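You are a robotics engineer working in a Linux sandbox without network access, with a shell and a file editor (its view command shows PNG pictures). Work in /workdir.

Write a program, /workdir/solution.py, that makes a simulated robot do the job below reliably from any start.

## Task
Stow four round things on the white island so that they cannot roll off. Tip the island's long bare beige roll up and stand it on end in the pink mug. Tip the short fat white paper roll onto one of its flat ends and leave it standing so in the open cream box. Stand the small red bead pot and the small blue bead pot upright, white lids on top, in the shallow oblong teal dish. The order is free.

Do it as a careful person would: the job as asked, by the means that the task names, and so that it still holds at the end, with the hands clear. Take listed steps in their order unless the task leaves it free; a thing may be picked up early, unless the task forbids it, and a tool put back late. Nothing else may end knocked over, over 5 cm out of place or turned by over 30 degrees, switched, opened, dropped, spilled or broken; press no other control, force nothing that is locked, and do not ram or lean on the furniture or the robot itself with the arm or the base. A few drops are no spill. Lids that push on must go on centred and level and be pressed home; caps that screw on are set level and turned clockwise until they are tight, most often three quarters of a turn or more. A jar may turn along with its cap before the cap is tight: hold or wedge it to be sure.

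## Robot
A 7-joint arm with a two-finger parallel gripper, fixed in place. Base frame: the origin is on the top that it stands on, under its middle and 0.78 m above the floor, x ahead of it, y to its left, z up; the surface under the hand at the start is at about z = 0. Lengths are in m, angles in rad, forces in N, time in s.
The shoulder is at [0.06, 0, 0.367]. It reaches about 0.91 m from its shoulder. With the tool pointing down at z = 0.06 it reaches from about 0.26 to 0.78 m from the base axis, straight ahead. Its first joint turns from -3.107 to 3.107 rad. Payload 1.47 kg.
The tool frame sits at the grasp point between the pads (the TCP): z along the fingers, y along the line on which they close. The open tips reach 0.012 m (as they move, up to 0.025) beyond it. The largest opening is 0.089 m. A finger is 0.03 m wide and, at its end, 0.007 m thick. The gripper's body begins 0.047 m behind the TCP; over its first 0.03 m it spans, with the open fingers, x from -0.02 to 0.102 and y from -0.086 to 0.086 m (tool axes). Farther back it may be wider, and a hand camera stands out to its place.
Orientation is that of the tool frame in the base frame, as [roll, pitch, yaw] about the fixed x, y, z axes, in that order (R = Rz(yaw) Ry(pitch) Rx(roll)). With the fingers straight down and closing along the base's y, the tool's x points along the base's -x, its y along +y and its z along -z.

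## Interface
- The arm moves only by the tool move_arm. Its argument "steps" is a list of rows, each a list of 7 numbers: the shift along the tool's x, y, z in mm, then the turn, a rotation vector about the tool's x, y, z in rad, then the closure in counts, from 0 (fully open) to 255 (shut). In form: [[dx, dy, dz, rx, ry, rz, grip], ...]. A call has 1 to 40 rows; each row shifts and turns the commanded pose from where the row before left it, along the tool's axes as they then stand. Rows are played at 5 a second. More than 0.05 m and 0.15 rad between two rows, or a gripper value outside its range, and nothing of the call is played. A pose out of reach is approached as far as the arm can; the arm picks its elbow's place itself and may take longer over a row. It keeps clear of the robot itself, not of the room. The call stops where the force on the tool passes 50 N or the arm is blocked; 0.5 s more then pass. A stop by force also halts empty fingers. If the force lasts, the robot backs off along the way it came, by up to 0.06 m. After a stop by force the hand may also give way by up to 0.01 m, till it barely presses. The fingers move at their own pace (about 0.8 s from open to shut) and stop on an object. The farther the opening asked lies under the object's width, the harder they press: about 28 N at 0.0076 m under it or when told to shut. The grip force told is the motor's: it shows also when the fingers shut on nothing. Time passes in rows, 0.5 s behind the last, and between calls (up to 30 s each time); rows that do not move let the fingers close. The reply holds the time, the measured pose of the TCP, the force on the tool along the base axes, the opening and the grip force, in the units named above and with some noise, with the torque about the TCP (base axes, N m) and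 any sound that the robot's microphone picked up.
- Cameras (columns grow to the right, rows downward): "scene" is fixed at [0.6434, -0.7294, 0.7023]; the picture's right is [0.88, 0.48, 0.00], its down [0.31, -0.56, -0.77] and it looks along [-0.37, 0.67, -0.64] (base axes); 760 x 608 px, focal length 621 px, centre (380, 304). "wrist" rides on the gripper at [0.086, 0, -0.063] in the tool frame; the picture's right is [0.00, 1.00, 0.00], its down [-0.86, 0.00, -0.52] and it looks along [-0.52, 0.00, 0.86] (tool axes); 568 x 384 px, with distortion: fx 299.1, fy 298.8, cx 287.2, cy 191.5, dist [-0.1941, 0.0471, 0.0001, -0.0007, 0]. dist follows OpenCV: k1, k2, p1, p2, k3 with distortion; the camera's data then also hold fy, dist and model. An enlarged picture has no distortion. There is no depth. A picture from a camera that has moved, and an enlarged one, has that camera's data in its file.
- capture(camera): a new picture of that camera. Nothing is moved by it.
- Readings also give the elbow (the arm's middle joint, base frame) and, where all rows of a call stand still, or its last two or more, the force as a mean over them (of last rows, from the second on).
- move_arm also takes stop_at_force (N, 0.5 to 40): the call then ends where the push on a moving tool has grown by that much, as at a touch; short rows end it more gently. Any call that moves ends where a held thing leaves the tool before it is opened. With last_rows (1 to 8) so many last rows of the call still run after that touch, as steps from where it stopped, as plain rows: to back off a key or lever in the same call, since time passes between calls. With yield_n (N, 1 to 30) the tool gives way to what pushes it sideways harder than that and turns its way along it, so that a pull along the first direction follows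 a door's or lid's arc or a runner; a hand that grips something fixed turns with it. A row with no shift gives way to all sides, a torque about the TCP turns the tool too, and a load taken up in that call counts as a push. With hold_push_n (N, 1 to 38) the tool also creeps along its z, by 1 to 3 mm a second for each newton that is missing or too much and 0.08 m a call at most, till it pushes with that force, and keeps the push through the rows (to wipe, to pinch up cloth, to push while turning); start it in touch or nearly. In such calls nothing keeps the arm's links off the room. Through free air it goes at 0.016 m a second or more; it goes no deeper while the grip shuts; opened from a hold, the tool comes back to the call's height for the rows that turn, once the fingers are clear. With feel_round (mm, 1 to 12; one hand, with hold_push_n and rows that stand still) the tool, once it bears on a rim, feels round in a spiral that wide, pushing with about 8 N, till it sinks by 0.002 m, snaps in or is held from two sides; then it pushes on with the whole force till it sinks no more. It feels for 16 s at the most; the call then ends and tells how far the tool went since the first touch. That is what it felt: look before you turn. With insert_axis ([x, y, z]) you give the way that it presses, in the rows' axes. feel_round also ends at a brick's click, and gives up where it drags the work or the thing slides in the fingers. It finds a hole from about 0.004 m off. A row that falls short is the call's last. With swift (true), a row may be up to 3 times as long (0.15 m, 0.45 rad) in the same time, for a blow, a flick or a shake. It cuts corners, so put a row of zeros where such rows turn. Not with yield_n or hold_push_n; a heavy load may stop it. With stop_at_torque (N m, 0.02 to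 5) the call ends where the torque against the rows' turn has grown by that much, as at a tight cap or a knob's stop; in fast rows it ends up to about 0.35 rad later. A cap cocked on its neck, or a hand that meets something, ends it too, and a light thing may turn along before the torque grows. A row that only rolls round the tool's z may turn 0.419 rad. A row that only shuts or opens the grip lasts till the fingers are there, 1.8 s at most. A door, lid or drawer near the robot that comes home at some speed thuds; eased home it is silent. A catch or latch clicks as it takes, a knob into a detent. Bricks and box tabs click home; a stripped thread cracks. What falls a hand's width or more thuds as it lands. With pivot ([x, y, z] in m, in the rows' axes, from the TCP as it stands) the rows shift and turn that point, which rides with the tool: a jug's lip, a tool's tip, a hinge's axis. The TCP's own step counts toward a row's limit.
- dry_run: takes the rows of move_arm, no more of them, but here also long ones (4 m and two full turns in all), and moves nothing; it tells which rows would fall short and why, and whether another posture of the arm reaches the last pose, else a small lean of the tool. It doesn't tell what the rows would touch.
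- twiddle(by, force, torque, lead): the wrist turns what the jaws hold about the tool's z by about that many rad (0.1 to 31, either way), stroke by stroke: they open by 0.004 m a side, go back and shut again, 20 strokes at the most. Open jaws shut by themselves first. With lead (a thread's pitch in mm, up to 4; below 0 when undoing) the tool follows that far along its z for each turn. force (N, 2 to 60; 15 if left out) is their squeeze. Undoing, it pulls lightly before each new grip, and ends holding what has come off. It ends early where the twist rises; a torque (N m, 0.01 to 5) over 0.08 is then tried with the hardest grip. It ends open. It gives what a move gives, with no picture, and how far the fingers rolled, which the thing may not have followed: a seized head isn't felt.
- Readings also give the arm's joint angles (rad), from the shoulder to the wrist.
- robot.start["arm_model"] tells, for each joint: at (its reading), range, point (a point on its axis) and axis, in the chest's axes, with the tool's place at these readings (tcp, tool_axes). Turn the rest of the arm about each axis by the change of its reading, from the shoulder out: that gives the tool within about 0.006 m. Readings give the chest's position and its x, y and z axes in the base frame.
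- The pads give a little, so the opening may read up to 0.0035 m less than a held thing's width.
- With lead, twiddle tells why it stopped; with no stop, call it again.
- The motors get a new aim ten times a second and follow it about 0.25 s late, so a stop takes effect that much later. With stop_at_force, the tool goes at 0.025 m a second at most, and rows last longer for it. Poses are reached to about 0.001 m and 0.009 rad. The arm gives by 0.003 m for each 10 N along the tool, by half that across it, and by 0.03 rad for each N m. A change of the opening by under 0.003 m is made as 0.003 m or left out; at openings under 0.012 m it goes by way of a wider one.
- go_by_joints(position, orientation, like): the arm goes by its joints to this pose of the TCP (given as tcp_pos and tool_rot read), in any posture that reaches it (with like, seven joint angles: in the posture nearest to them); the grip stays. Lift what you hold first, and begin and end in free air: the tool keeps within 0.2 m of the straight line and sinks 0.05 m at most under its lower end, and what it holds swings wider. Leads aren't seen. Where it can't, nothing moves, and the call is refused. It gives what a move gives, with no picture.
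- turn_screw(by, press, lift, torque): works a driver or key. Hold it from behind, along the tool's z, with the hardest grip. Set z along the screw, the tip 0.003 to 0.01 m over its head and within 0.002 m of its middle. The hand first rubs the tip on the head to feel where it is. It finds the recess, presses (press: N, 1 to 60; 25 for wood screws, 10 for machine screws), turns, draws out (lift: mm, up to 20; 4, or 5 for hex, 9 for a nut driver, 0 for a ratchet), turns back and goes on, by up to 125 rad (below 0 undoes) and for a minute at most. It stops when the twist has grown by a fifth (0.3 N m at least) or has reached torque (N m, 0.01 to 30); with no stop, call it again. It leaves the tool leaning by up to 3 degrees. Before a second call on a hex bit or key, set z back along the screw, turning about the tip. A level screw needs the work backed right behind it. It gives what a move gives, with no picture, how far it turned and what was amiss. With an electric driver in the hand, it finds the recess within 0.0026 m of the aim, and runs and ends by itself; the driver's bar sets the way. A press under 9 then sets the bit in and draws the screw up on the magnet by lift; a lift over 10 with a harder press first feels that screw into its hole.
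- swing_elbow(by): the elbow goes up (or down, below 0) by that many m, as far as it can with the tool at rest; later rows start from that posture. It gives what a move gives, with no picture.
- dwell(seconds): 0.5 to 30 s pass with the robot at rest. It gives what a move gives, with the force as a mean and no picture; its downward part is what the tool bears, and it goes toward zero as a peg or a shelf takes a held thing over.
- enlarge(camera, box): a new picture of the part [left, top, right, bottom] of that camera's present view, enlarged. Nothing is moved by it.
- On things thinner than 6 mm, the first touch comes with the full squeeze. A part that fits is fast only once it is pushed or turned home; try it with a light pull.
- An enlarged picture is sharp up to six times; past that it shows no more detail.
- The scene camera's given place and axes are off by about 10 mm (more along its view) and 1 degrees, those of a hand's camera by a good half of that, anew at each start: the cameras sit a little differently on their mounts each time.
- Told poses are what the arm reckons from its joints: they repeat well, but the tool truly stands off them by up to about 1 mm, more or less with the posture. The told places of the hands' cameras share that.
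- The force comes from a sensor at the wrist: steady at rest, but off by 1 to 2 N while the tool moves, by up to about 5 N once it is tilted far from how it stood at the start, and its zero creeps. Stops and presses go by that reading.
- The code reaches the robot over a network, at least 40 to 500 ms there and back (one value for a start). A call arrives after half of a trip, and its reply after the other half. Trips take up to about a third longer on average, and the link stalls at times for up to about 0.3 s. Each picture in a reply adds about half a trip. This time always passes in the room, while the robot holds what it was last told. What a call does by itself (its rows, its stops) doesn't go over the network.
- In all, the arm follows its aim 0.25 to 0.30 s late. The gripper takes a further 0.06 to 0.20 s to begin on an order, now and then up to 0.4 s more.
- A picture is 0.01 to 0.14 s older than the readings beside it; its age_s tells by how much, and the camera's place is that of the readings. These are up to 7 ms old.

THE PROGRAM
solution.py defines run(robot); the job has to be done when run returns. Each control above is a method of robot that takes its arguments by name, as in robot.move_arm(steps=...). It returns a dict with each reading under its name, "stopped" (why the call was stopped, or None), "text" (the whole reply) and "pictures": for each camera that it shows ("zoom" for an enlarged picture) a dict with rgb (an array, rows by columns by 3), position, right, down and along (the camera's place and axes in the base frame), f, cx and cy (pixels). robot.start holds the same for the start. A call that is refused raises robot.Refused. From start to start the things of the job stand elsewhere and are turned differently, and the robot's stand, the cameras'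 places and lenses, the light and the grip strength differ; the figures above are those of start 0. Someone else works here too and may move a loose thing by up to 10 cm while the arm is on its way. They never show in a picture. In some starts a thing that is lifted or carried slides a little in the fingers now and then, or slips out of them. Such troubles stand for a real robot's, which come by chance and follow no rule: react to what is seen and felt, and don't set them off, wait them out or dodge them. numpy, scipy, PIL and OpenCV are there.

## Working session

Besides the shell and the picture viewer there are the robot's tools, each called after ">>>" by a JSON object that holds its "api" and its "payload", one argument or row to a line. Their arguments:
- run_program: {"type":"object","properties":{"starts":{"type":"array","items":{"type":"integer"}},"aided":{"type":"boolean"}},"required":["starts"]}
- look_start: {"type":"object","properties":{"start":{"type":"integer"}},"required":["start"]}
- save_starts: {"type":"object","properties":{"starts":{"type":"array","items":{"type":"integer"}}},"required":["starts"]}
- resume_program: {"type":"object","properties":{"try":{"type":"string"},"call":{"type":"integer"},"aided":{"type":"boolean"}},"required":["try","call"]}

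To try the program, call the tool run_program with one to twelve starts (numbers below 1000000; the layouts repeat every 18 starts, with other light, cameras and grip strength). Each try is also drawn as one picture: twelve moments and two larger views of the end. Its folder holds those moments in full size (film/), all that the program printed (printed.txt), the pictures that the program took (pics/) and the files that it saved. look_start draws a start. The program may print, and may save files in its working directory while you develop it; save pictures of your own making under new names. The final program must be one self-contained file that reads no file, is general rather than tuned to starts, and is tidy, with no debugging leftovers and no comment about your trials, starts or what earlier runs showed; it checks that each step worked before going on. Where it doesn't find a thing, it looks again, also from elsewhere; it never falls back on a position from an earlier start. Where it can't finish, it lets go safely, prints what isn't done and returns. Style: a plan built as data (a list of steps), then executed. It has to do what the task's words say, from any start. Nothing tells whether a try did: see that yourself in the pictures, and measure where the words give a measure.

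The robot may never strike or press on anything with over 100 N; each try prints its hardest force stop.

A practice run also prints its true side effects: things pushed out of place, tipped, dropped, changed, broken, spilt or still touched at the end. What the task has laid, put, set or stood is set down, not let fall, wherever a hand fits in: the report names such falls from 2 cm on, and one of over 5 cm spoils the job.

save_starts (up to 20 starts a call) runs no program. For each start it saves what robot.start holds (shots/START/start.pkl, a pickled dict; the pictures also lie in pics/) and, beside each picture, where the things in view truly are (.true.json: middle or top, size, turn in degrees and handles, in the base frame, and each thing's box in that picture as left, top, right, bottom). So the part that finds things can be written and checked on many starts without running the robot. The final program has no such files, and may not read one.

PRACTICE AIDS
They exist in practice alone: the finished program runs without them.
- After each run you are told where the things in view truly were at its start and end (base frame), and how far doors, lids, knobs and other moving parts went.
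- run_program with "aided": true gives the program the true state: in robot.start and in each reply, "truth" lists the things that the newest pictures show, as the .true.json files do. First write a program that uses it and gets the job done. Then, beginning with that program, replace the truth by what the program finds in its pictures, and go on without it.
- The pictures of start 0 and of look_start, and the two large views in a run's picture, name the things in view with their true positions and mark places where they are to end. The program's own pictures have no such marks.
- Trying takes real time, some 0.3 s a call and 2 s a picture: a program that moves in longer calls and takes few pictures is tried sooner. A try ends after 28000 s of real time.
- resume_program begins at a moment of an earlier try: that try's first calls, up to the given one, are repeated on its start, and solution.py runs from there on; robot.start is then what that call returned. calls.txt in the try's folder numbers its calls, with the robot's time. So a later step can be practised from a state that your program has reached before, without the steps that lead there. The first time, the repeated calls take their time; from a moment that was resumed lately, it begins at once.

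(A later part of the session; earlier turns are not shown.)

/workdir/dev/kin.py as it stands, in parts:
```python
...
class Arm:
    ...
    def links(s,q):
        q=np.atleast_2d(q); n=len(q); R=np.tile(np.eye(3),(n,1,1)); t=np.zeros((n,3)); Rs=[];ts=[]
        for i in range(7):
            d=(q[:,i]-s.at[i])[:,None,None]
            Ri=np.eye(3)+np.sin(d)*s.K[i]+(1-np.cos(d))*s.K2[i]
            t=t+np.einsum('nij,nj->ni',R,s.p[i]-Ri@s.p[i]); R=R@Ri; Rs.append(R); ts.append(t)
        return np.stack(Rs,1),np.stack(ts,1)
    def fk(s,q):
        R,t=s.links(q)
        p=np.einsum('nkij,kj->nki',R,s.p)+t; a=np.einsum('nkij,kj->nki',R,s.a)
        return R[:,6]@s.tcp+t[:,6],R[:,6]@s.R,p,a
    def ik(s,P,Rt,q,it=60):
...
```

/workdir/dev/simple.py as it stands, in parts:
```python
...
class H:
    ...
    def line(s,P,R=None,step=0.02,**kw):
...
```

View /workdir/pics/a.png

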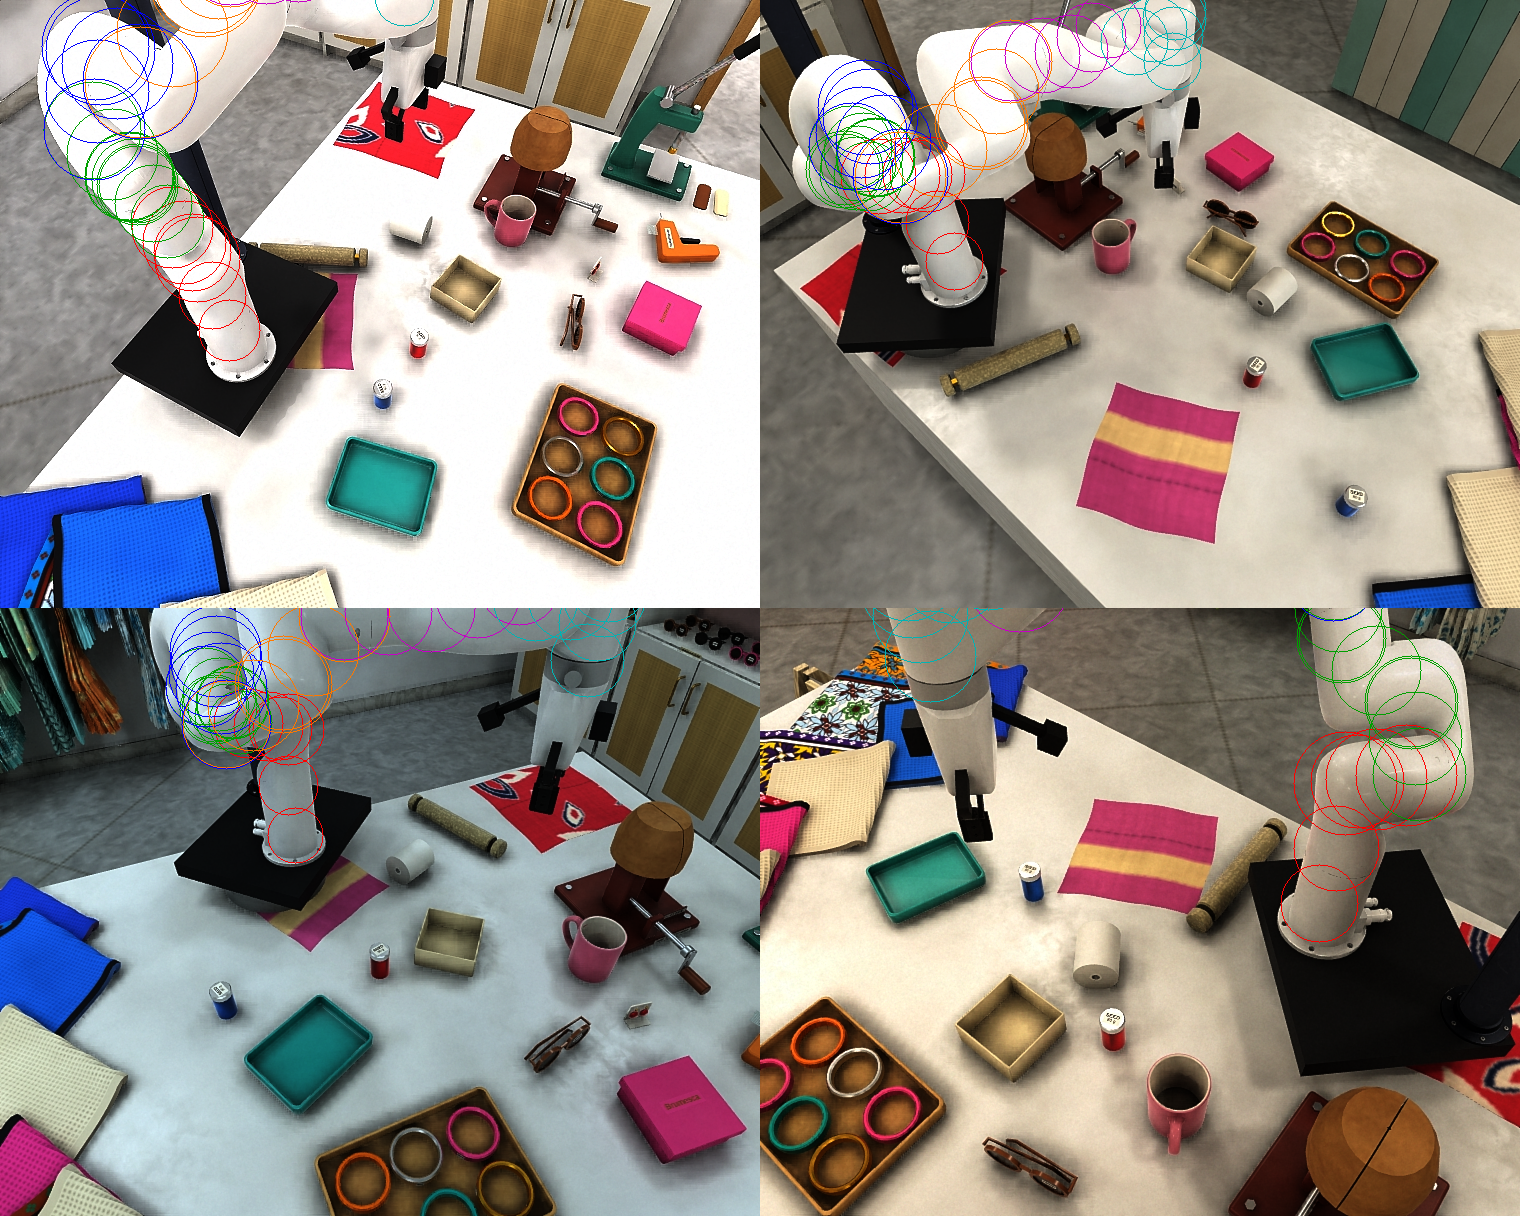

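```bash
cd /workdir && cat > solution.py <<'E'
import numpy as np, pickle, time, os, sys
sys.path.insert(0,'/workdir/dev')
from simple import *
def run(robot):
    h=H(robot); arm=h.arm; rng=np.random.default_rng(1); out=[]
    q=np.array(robot.start['joint angles'])
    lo=np.array([-1.6,-0.3,-1.6,0.4,-2.9,-1.0,-2.9]); hi=np.array([0.6,1.3,1.6,2.4,2.9,2.2,2.9])
    def ok(Q):
        x,R,p,a=arm.fk(Q)
        pts=np.concatenate([x[:,None],(x-0.07*R[:,:,2]+0.1*R[:,:,0])[:,None],p[:,4:]],1)
        return (pts[...,2].min()>0.14)&(np.hypot(pts[...,0]-0.06,pts[...,1]).min()>0.27)&(p[:,3,2].min()>0.25)&(pts[...,1].max()<0.13)&(p[:,3,1].max()<0.1)&(p[-1,4,2]<0.5)
    try:
        for k in range(45):
            size=[0.3,0.6,1.0][k%3]
            for _ in range(5000):
                q2=np.clip(q+rng.uniform(-size,size,7),np.minimum(lo,q),np.maximum(hi,q))
                if ok(np.linspace(q,q2,8)[1:]): break
            else: continue
            x,R,_,_=arm.fk(q2); t=time.time(); c=h.last['clock']
            try:
                h.last=robot.go_by_joints(position=x[0].tolist(),orientation=Ro.from_matrix(R[0]).as_euler('xyz').tolist(),like=q2.tolist())
            except robot.Refused as e:
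                print(k,size,'refused',e,q.round(2),q2.round(2)); continue
            q=np.array(h.last['joint angles']); Rm=Ro.from_euler('xyz',h.last['tool_rot']).as_matrix()
            print(k,size,'dq %.3f dx %.4f dr %.4f sim %.1f real %.1f'%(np.abs(q-q2).max(),np.linalg.norm(x[0]-h.last['tcp_pos']),Ro.from_matrix(Rm.T@R[0]).magnitude(),h.last['clock']-c,time.time()-t),h.last['stopped'],q2.round(1))
            out.append((q,robot.capture(camera='scene')['pictures']['scene']))
    finally: pickle.dump(out,open('out.pkl','wb'))
E
```

```text
(no output)
```

>>> {"api": "run_program", "payload": {
  "starts": [15]
}}

```text
start 15: the program ran to its end; ended at 82 s after 90 calls; force stops 0; side effects: none; picture: runs/005_start15/film.png
truly, at the start (base frame, m): bracelet roll middle [0.163, -0.132, 0.021], turned -157.0 degrees; mug middle [0.376, 0.125, 0.048], turned 46.0 degrees; till roll middle [0.687, -0.01, 0.033], turned 43.0 degrees; small gift box middle [0.597, 0.089, 0.023], turned 53.0 degrees; sealed bead pot middle [0.62, -0.193, 0.032], turned 47.0 degrees; sorting dish middle [0.84, -0.17, 0.013], turned 11.0 degrees; sealed bead pot middle [0.74, -0.439, 0.032], turned -18.0 degrees; hat stretcher block middle [0.236, 0.301, 0.182], slid to 0.0 (shut -0.022, open 0.0); sunglasses middle [0.631, 0.204, 0.024], turned 147.0 degrees; earring holder middle [0.525, 0.326, 0.02], turned 125.0 degrees; hat stretcher crank middle [0.409, 0.401, 0.032], turned to 0.0 degrees (shut 0.0, open 360.0)
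truly, at the end (base frame, m): bracelet roll middle [0.163, -0.132, 0.021], turned -157.0 degrees; mug middle [0.376, 0.125, 0.048], turned 46.0 degrees; till roll middle [0.687, -0.01, 0.033], turned 43.0 degrees; small gift box middle [0.597, 0.089, 0.023], turned 53.0 degrees; sealed bead pot middle [0.62, -0.193, 0.032], turned 47.0 degrees; sorting dish middle [0.84, -0.17, 0.013], turned 11.0 degrees; sealed bead pot middle [0.74, -0.439, 0.032], turned -18.0 degrees
truly, parts that move: hat stretcher block slides from -22 (shut) to 0 (open) mm: 0 at the start, 0 to 0 on the way, 0 at the end; hat stretcher crank turns from 0 (shut) to 360 (open) degrees: 0 at the start, 0 to 0 on the way, 0 at the end
1.1 -1.6  2.2 -2.9  0.5 -2.9]
19 0.6 dq 0.111 dx 0.0012 dr 0.0031 sim 1.5 real 1.4 None [-1.5  1.  -1.1  1.9 -2.9  0.9 -2.9]
20 1.0 dq 0.046 dx 0.0003 dr 0.0078 sim 1.8 real 1.7 None [-0.7  1.  -1.6  2.4 -2.6  0.1 -2.9]
21 0.3 dq 0.033 dx 0.0004 dr 0.0037 sim 1.3 real 1.1 None [-0.7  0.7 -1.5  2.4 -2.9  0.3 -2.7]
22 0.6 dq 0.023 dx 0.0023 dr 0.0037 sim 1.6 real 1.5 None [-0.2  1.  -1.3  2.  -2.9 -0.3 -2.1]
23 1.0 dq 0.014 dx 0.0009 dr 0.0038 sim 2.0 real 1.9 None [-0.1  1.1 -1.3  1.8 -2.7  0.7 -2.2]
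24 0.3 dq 0.010 dx 0.0005 dr 0.0021 sim 1.3 real 1.1 None [ 0.1  0.8 -1.4  1.9 -2.7  0.5 -2.2]
25 0.6 dq 0.019 dx 0.0013 dr 0.0012 sim 1.5 real 1.5 None [-0.4  0.6 -1.3  2.2 -2.9  0.2 -1.8]
26 1.0 dq 0.023 dx 0.0011 dr 0.0067 sim 1.6 real 1.6 None [-0.9  0.6 -1.2  2.2 -2.8 -0.3 -1.3]
27 0.3 dq 0.024 dx 0.0002 dr 0.0023 sim 1.6 real 1.4 None [-1.1  0.8 -1.2  2.1 -2.9 -0.3 -1.4]
28 0.6 dq 0.040 dx 0.0003 dr 0.0047 sim 1.5 real 1.3 None [-0.9  0.8 -1.6  2.4 -2.9  0.1 -1. ]
29 1.0 dq 0.020 dx 0.0005 dr 0.0032 sim 2.7 real 2.6 None [-0.1  1.1 -1.6  2.3 -2.9  0.3 -1.3]
30 0.3 dq 0.042 dx 0.0005 dr 0.0040 sim 2.0 real 1.8 None [ 0.1  0.9 -1.6  2.3 -2.9  0.1 -1.1]
31 0.6 dq 0.792 dx 0.0010 dr 0.0026 sim 2.3 real 2.1 None [ 0.3  1.3 -1.6  2.4 -2.5  0.7 -1.5]
32 1.0 dq 0.591 dx 0.0006 dr 0.0052 sim 1.8 real 2.0 None [ 0.1  1.3 -1.6  2.1 -1.9  1.1 -2.6]
33 0.3 dq 0.032 dx 0.0008 dr 0.0021 sim 1.3 real 1.3 None [-0.1  1.  -1.   2.2 -2.4  1.7 -2.9]
34 0.6 dq 0.007 dx 0.0010 dr 0.0040 sim 1.6 real 1.5 None [-0.3  1.1 -1.2  2.1 -1.8  1.2 -2.7]
35 1.0 dq 0.034 dx 0.0004 dr 0.0067 sim 1.4 real 1.2 None [ 0.1  0.9 -1.3  2.4 -2.2  1.3 -2.9]
36 0.3 dq 0.036 dx 0.0014 dr 0.0055 sim 2.0 real 1.6 None [ 0.   1.  -1.6  2.3 -2.2  1.2 -2.7]
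37 0.6 dq 0.038 dx 0.0013 dr 0.0032 sim 2.3 real 2.2 None [ 0.2  1.1 -1.1  1.9 -2.7  1.1 -2.9]
38 1.0 dq 0.020 dx 0.0004 dr 0.0041 sim 2.7 real 2.7 None [ 0.3  1.3 -1.6  2.3 -2.5  0.9 -2. ]
39 0.3 dq 0.044 dx 0.0012 dr 0.0038 sim 1.3 real 1.1 None [ 0.5  1.1 -1.6  2.4 -2.7  1.  -2.1]
40 0.6 dq 0.042 dx 0.0010 dr 0.0039 sim 1.8 real 1.7 None [ 0.4  1.3 -1.1  1.8 -2.9  1.3 -2.2]
41 1.0 dq 0.022 dx 0.0002 dr 0.0041 sim 2.1 real 2.2 None [-0.   1.3 -1.6  2.2 -1.9  1.8 -1.8]
42 0.3 dq 0.019 dx 0.0005 dr 0.0056 sim 1.4 real 1.3 None [ 0.1  1.3 -1.6  2.3 -1.8  2.  -1.5]
43 0.6 dq 0.003 dx 0.0009 dr 0.0016 sim 1.7 real 1.6 None [ 0.6  0.9 -1.6  2.2 -1.3  1.9 -1.8]
44 1.0 dq 0.012 dx 0.0006 dr 0.0055 sim 2.8 real 2.7 None [-0.1  1.3 -1.3  2.1 -2.2  1.2 -1.3]
```

```bash
cd /workdir && cat runs/005_start15/printed.txt | cut -c1-150
```

```text
0 0.3 dq 0.030 dx 0.0005 dr 0.0039 sim 1.3 real 1.2 None [ 1.6 -0.4 -1.4  2.4 -0.8  1.2 -2.2]
1 0.6 dq 0.007 dx 0.0003 dr 0.0029 sim 1.4 real 1.4 None [ 1.4 -0.3 -1.6  2.4 -0.7  1.  -1.9]
2 1.0 dq 0.038 dx 0.0008 dr 0.0027 sim 1.9 real 1.8 None [ 1.4 -0.3 -1.5  2.3 -1.6  1.3 -1.2]
3 0.3 dq 0.089 dx 0.0014 dr 0.0031 sim 1.3 real 1.3 None [ 1.4 -0.1 -1.3  2.3 -1.7  0.9 -1.1]
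4 0.6 dq 0.045 dx 0.0005 dr 0.0028 sim 1.5 real 1.3 None [ 1.2  0.2 -1.1  2.2 -1.2  1.1 -0.7]
5 1.0 dq 0.020 dx 0.0001 dr 0.0061 sim 2.7 real 2.3 None [ 0.9  0.3 -1.6  2.4 -1.8  0.6 -1.6]
6 0.3 dq 0.010 dx 0.0010 dr 0.0062 sim 2.0 real 1.9 None [ 0.7  0.5 -1.5  2.2 -1.8  0.6 -1.5]
7 0.6 dq 0.025 dx 0.0023 dr 0.0084 sim 1.4 real 1.4 None [ 0.7  0.6 -1.1  2.4 -2.   0.5 -1.7]
8 1.0 dq 0.013 dx 0.0009 dr 0.0018 sim 2.6 real 2.3 None [ 0.7  0.6 -1.6  2.4 -2.2  0.1 -1. ]
9 0.3 dq 0.033 dx 0.0008 dr 0.0063 sim 1.2 real 1.1 None [ 0.4  0.7 -1.6  2.3 -2.3  0.3 -1. ]
10 0.6 dq 0.048 dx 0.0011 dr 0.0019 sim 2.3 real 1.9 None [ 0.6  0.9 -1.4  2.4 -2.5  0.2 -0.6]
11 1.0 dq 0.055 dx 0.0005 dr 0.0046 sim 2.8 real 2.5 None [ 0.6 -0.1 -1.4  2.4 -2.9  0.7 -0.7]
12 0.3 dq 0.030 dx 0.0012 dr 0.0043 sim 1.5 real 1.3 None [ 0.5  0.1 -1.6  2.3 -2.6  0.6 -0.6]
13 0.6 dq 0.003 dx 0.0004 dr 0.0034 sim 1.4 real 1.4 None [ 0.6  0.5 -1.3  2.4 -2.9  0.9 -0.8]
14 1.0 dq 0.037 dx 0.0018 dr 0.0015 sim 2.0 real 2.1 None [-0.3  1.3 -1.2  2.4 -2.8  1.1 -1.8]
15 0.3 dq 0.012 dx 0.0006 dr 0.0048 sim 1.3 real 1.1 None [-0.4  1.3 -1.2  2.2 -2.5  0.9 -1.7]
16 0.6 dq 0.005 dx 0.0007 dr 0.0029 sim 1.4 real 1.2 None [-0.9  1.3 -1.5  1.8 -2.9  0.5 -2.1]
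17 1.0 dq 0.044 dx 0.0015 dr 0.0019 sim 2.7 real 2.2 None [-1.4  0.9 -1.6  2.2 -2.6  0.8 -2.9]
18 0.3 dq 0.032 dx 0.0006 dr 0.0034 sim 2.1 real 1.7 None [-1.4  1.1 -1.6  2.2 -2.9  0.5 -2.9]
19 0.6 dq 0.111 dx 0.0012 dr 0.0031 sim 1.5 real 1.4 None [-1.5  1.  -1.1  1.9 -2.9  0.9 -2.9]
20 1.0 dq 0.046 dx 0.0003 dr 0.0078 sim 1.8 real 1.7 None [-0.7  1.  -1.6  2.4 -2.6  0.1 -2.9]
21 0.3 dq 0.033 dx 0.0004 dr 0.0037 sim 1.3 real 1.1 None [-0.7  0.7 -1.5  2.4 -2.9  0.3 -2.7]
22 0.6 dq 0.023 dx 0.0023 dr 0.0037 sim 1.6 real 1.5 None [-0.2  1.  -1.3  2.  -2.9 -0.3 -2.1]
23 1.0 dq 0.014 dx 0.0009 dr 0.0038 sim 2.0 real 1.9 None [-0.1  1.1 -1.3  1.8 -2.7  0.7 -2.2]
24 0.3 dq 0.010 dx 0.0005 dr 0.0021 sim 1.3 real 1.1 None [ 0.1  0.8 -1.4  1.9 -2.7  0.5 -2.2]
25 0.6 dq 0.019 dx 0.0013 dr 0.0012 sim 1.5 real 1.5 None [-0.4  0.6 -1.3  2.2 -2.9  0.2 -1.8]
26 1.0 dq 0.023 dx 0.0011 dr 0.0067 sim 1.6 real 1.6 None [-0.9  0.6 -1.2  2.2 -2.8 -0.3 -1.3]
27 0.3 dq 0.024 dx 0.0002 dr 0.0023 sim 1.6 real 1.4 None [-1.1  0.8 -1.2  2.1 -2.9 -0.3 -1.4]
28 0.6 dq 0.040 dx 0.0003 dr 0.0047 sim 1.5 real 1.3 None [-0.9  0.8 -1.6  2.4 -2.9  0.1 -1. ]
29 1.0 dq 0.020 dx 0.0005 dr 0.0032 sim 2.7 real 2.6 None [-0.1  1.1 -1.6  2.3 -2.9  0.3 -1.3]
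30 0.3 dq 0.042 dx 0.0005 dr 0.0040 sim 2.0 real 1.8 None [ 0.1  0.9 -1.6  2.3 -2.9  0.1 -1.1]
31 0.6 dq 0.792 dx 0.0010 dr 0.0026 sim 2.3 real 2.1 None [ 0.3  1.3 -1.6  2.4 -2.5  0.7 -1.5]
32 1.0 dq 0.591 dx 0.0006 dr 0.0052 sim 1.8 real 2.0 None [ 0.1  1.3 -1.6  2.1 -1.9  1.1 -2.6]
33 0.3 dq 0.032 dx 0.0008 dr 0.0021 sim 1.3 real 1.3 None [-0.1  1.  -1.   2.2 -2.4  1.7 -2.9]
34 0.6 dq 0.007 dx 0.0010 dr 0.0040 sim 1.6 real 1.5 None [-0.3  1.1 -1.2  2.1 -1.8  1.2 -2.7]
35 1.0 dq 0.034 dx 0.0004 dr 0.0067 sim 1.4 real 1.2 None [ 0.1  0.9 -1.3  2.4 -2.2  1.3 -2.9]
36 0.3 dq 0.036 dx 0.0014 dr 0.0055 sim 2.0 real 1.6 None [ 0.   1.  -1.6  2.3 -2.2  1.2 -2.7]
37 0.6 dq 0.038 dx 0.0013 dr 0.0032 sim 2.3 real 2.2 None [ 0.2  1.1 -1.1  1.9 -2.7  1.1 -2.9]
38 1.0 dq 0.020 dx 0.0004 dr 0.0041 sim 2.7 real 2.7 None [ 0.3  1.3 -1.6  2.3 -2.5  0.9 -2. ]
39 0.3 dq 0.044 dx 0.0012 dr 0.0038 sim 1.3 real 1.1 None [ 0.5  1.1 -1.6  2.4 -2.7  1.  -2.1]
40 0.6 dq 0.042 dx 0.0010 dr 0.0039 sim 1.8 real 1.7 None [ 0.4  1.3 -1.1  1.8 -2.9  1.3 -2.2]
41 1.0 dq 0.022 dx 0.0002 dr 0.0041 sim 2.1 real 2.2 None [-0.   1.3 -1.6  2.2 -1.9  1.8 -1.8]
42 0.3 dq 0.019 dx 0.0005 dr 0.0056 sim 1.4 real 1.3 None [ 0.1  1.3 -1.6  2.3 -1.8  2.  -1.5]
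43 0.6 dq 0.003 dx 0.0009 dr 0.0016 sim 1.7 real 1.6 None [ 0.6  0.9 -1.6  2.2 -1.3  1.9 -1.8]
44 1.0 dq 0.012 dx 0.0006 dr 0.0055 sim 2.8 real 2.7 None [-0.1  1.3 -1.3  2.1 -2.2  1.2 -1.3]
```

```bash
cd /workdir && cat > dev/v5.py <<'E'
import pickle,cv2,numpy as np,sys
sys.path.insert(0,'dev')
from kin import *
def proj(c,P):
    D=P-c['position']; z=D@c['along']; return np.stack([c['cx']+c['f']*(D@c['right'])/z,c['cy']+c['f']*(D@c['down'])/z],-1),z
s=pickle.load(open('shots/15/start.pkl','rb')); arm=Arm(s)
out=pickle.load(open('runs/005_start15/out.pkl','rb'))
I=np.array([cv2.GaussianBlur(p['rgb'],(0,0),1) for q,p in out]).astype(np.float32)
bg=np.median(I,0); M=(np.abs(I-bg).max(-1)>7)
M=np.array([cv2.morphologyEx(m.astype(np.uint8),cv2.MORPH_CLOSE,np.ones((7,7))) for m in M])
rows=[]
for k in(2,3,4,5):
    F=np.array([arm.a[k],arm.a[k+1],np.cross(arm.a[k],arm.a[k+1])])
    rng={2:((-.2,.1),(-.15,.15),(-.1,.15)),3:((-.16,.14),(-.42,-.1),(-.1,.15)),4:((-.22,.08),(-.15,.15),(-.12,.13)),5:((-.15,.15),(-.2,.1),(-.1,.15))}[k]
    G=np.stack(np.meshgrid(*[np.arange(a,a+n*0.005-1e-6,0.005) for (a,b),n in zip(rng,(60,64,50))],indexing='ij'),-1)
    P0=arm.p[k+1]+G@F; hit=np.zeros(G.shape[:3]); n=hit.copy()
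    for (q,c),m in zip(out,M):
        R,t=arm.links(q); uv,z=proj(c,P0@R[0,k].T+t[0,k]); u=uv.round().astype(int)
        ins=(u[...,0]>=0)&(u[...,0]<760)&(u[...,1]>=0)&(u[...,1]<608)
        hit+=m[u[...,1].clip(0,607),u[...,0].clip(0,759)]*ins; n+=ins
    f=hit/np.maximum(n,1)*(n>8); col=[]
    for ax,(i,j) in((2,(0,1)),(1,(0,2)),(0,(1,2))):
        im=np.zeros((64,64)); g=f.max(ax); im[:g.shape[0],:g.shape[1]]=g
        im=cv2.applyColorMap(cv2.resize((np.clip((im-0.6)/0.4,0,1)*255).astype(np.uint8),None,fx=5,fy=5,interpolation=cv2.INTER_NEAREST),cv2.COLORMAP_VIRIDIS)
        for v in np.arange(-.45,.3,.05):
            y=int((v-rng[i][0])*1000+2); x=int((v-rng[j][0])*1000+2)
            cv2.line(im,(0,y),(320,y),(200,200,200),1); cv2.line(im,(x,0),(x,320),(200,200,200),1)
            cv2.putText(im,'%d'%round(v*100),(0,y),0,0.35,(255,255,255),1); cv2.putText(im,'%d'%round(v*100),(x,10),0,0.35,(255,255,255),1)
        cv2.putText(im,f'L{k} rows{i} cols{j}',(180,315),0,0.45,(0,0,255),1); col.append(im)
    rows.append(np.vstack(col))
cv2.imwrite('pics/a.png',np.hstack(rows))
E
python3 dev/v5.py
```

```text
(no output)
```

View /workdir/pics/a.png

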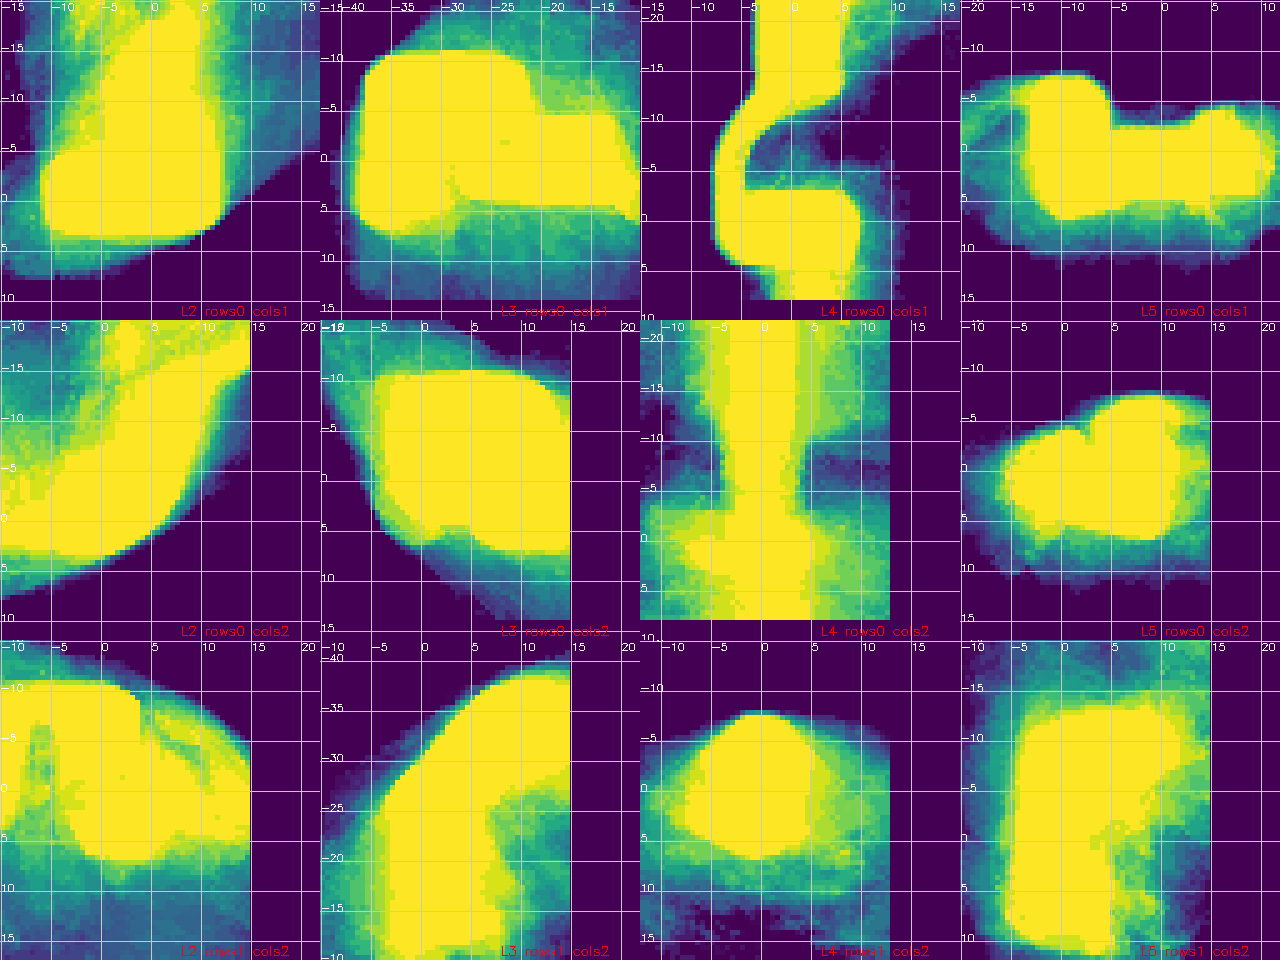

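```bash
cd /workdir && cat > dev/v6.py <<'E'
import pickle,numpy as np,sys
sys.path.insert(0,'dev')
from kin import *
def tri(obs):
    A=np.zeros((3,3));b=np.zeros(3)
    for i,(u,v) in obs:
        c=pickle.load(open(f'shots/{i}/start.pkl','rb'))['pictures']['scene']
        d=c['along']+(u-c['cx'])/c['f']*c['right']+(v-c['cy'])/c['f']*c['down']; d/=np.linalg.norm(d)
        M=np.eye(3)-np.outer(d,d); A+=M; b+=M@c['position']
    return np.linalg.solve(A,b).round(3)
print('lever grip base',tri([(6,(508,38)),(14,(402,30))]))
print('press top',tri([(6,(470,90)),(14,(372,86)),(5,(315,108))]))
print('hat top',tri([(6,(370,116)),(14,(303,130)),(12,(85,268)),(17,(160,470))]))
s=pickle.load(open('shots/0/start.pkl','rb')); arm=Arm(s)
for q0,q1 in(([1.424, 0.159, -0.67, 2.489, 0.19, 0.536, -2.112],[1.143, 0.553, -0.298, 2.409, 0.661, 0.253, -2.464]),([1.045, 0.367, -0.518, 2.234, 0.794, 1.211, -2.719],[0.955, 0.707, -0.387, 2.142, 1.0, 1.082, -2.934]),([-1.712, -1.395, 1.124, 2.253, 1.147, 1.791, 2.231],[-2.244, -1.201, 1.253, 2.103, 1.094, 1.642, 1.857])):
    x0,R,_,_=arm.fk(q0); x1,R1,_,_=arm.fk(q1); q=np.array(q0)
    for t in np.linspace(0,1,12): q,e=arm.ik(x0+(x1-x0)*t,R1,q,5)
    print(q.round(3),q1)
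for i in range(18):
    s=pickle.load(open(f'shots/{i}/start.pkl','rb')); w=s['pictures']['wrist']; R=Ro.from_euler('xyz',s['tool_rot']).as_matrix()
    if i<3: print((R.T@(w['position']-s['tcp_pos'])).round(4),(R.T@w['along']).round(4),(R.T@w['right']).round(4))
E
python3 dev/v6.py
```

```text
lever grip base [-0.267 -0.603  0.294]
press top [-0.139 -0.604  0.205]
hat top [ 0.211 -0.581  0.234]
[[ 1.144  0.553 -0.299  2.409  0.663  0.253 -2.465]] [1.143, 0.553, -0.298, 2.409, 0.661, 0.253, -2.464]
[[ 0.966  0.71  -0.399  2.141  1.007  1.088 -2.938]] [0.955, 0.707, -0.387, 2.142, 1.0, 1.082, -2.934]
[[-2.244 -1.201  1.253  2.103  1.094  1.642  1.857]] [-2.244, -1.201, 1.253, 2.103, 1.094, 1.642, 1.857]
[ 0.0868  0.0002 -0.063 ] [-0.5182 -0.0014  0.8552] [-3.0e-04  1.0e+00  1.4e-03]
[ 0.086  -0.0003 -0.0632] [-0.5165 -0.001   0.8563] [-9.e-04  1.e+00  7.e-04]
[ 0.0858 -0.0002 -0.063 ] [-5.179e-01 -1.000e-04  8.555e-01] [0.e+00 1.e+00 1.e-04]
```

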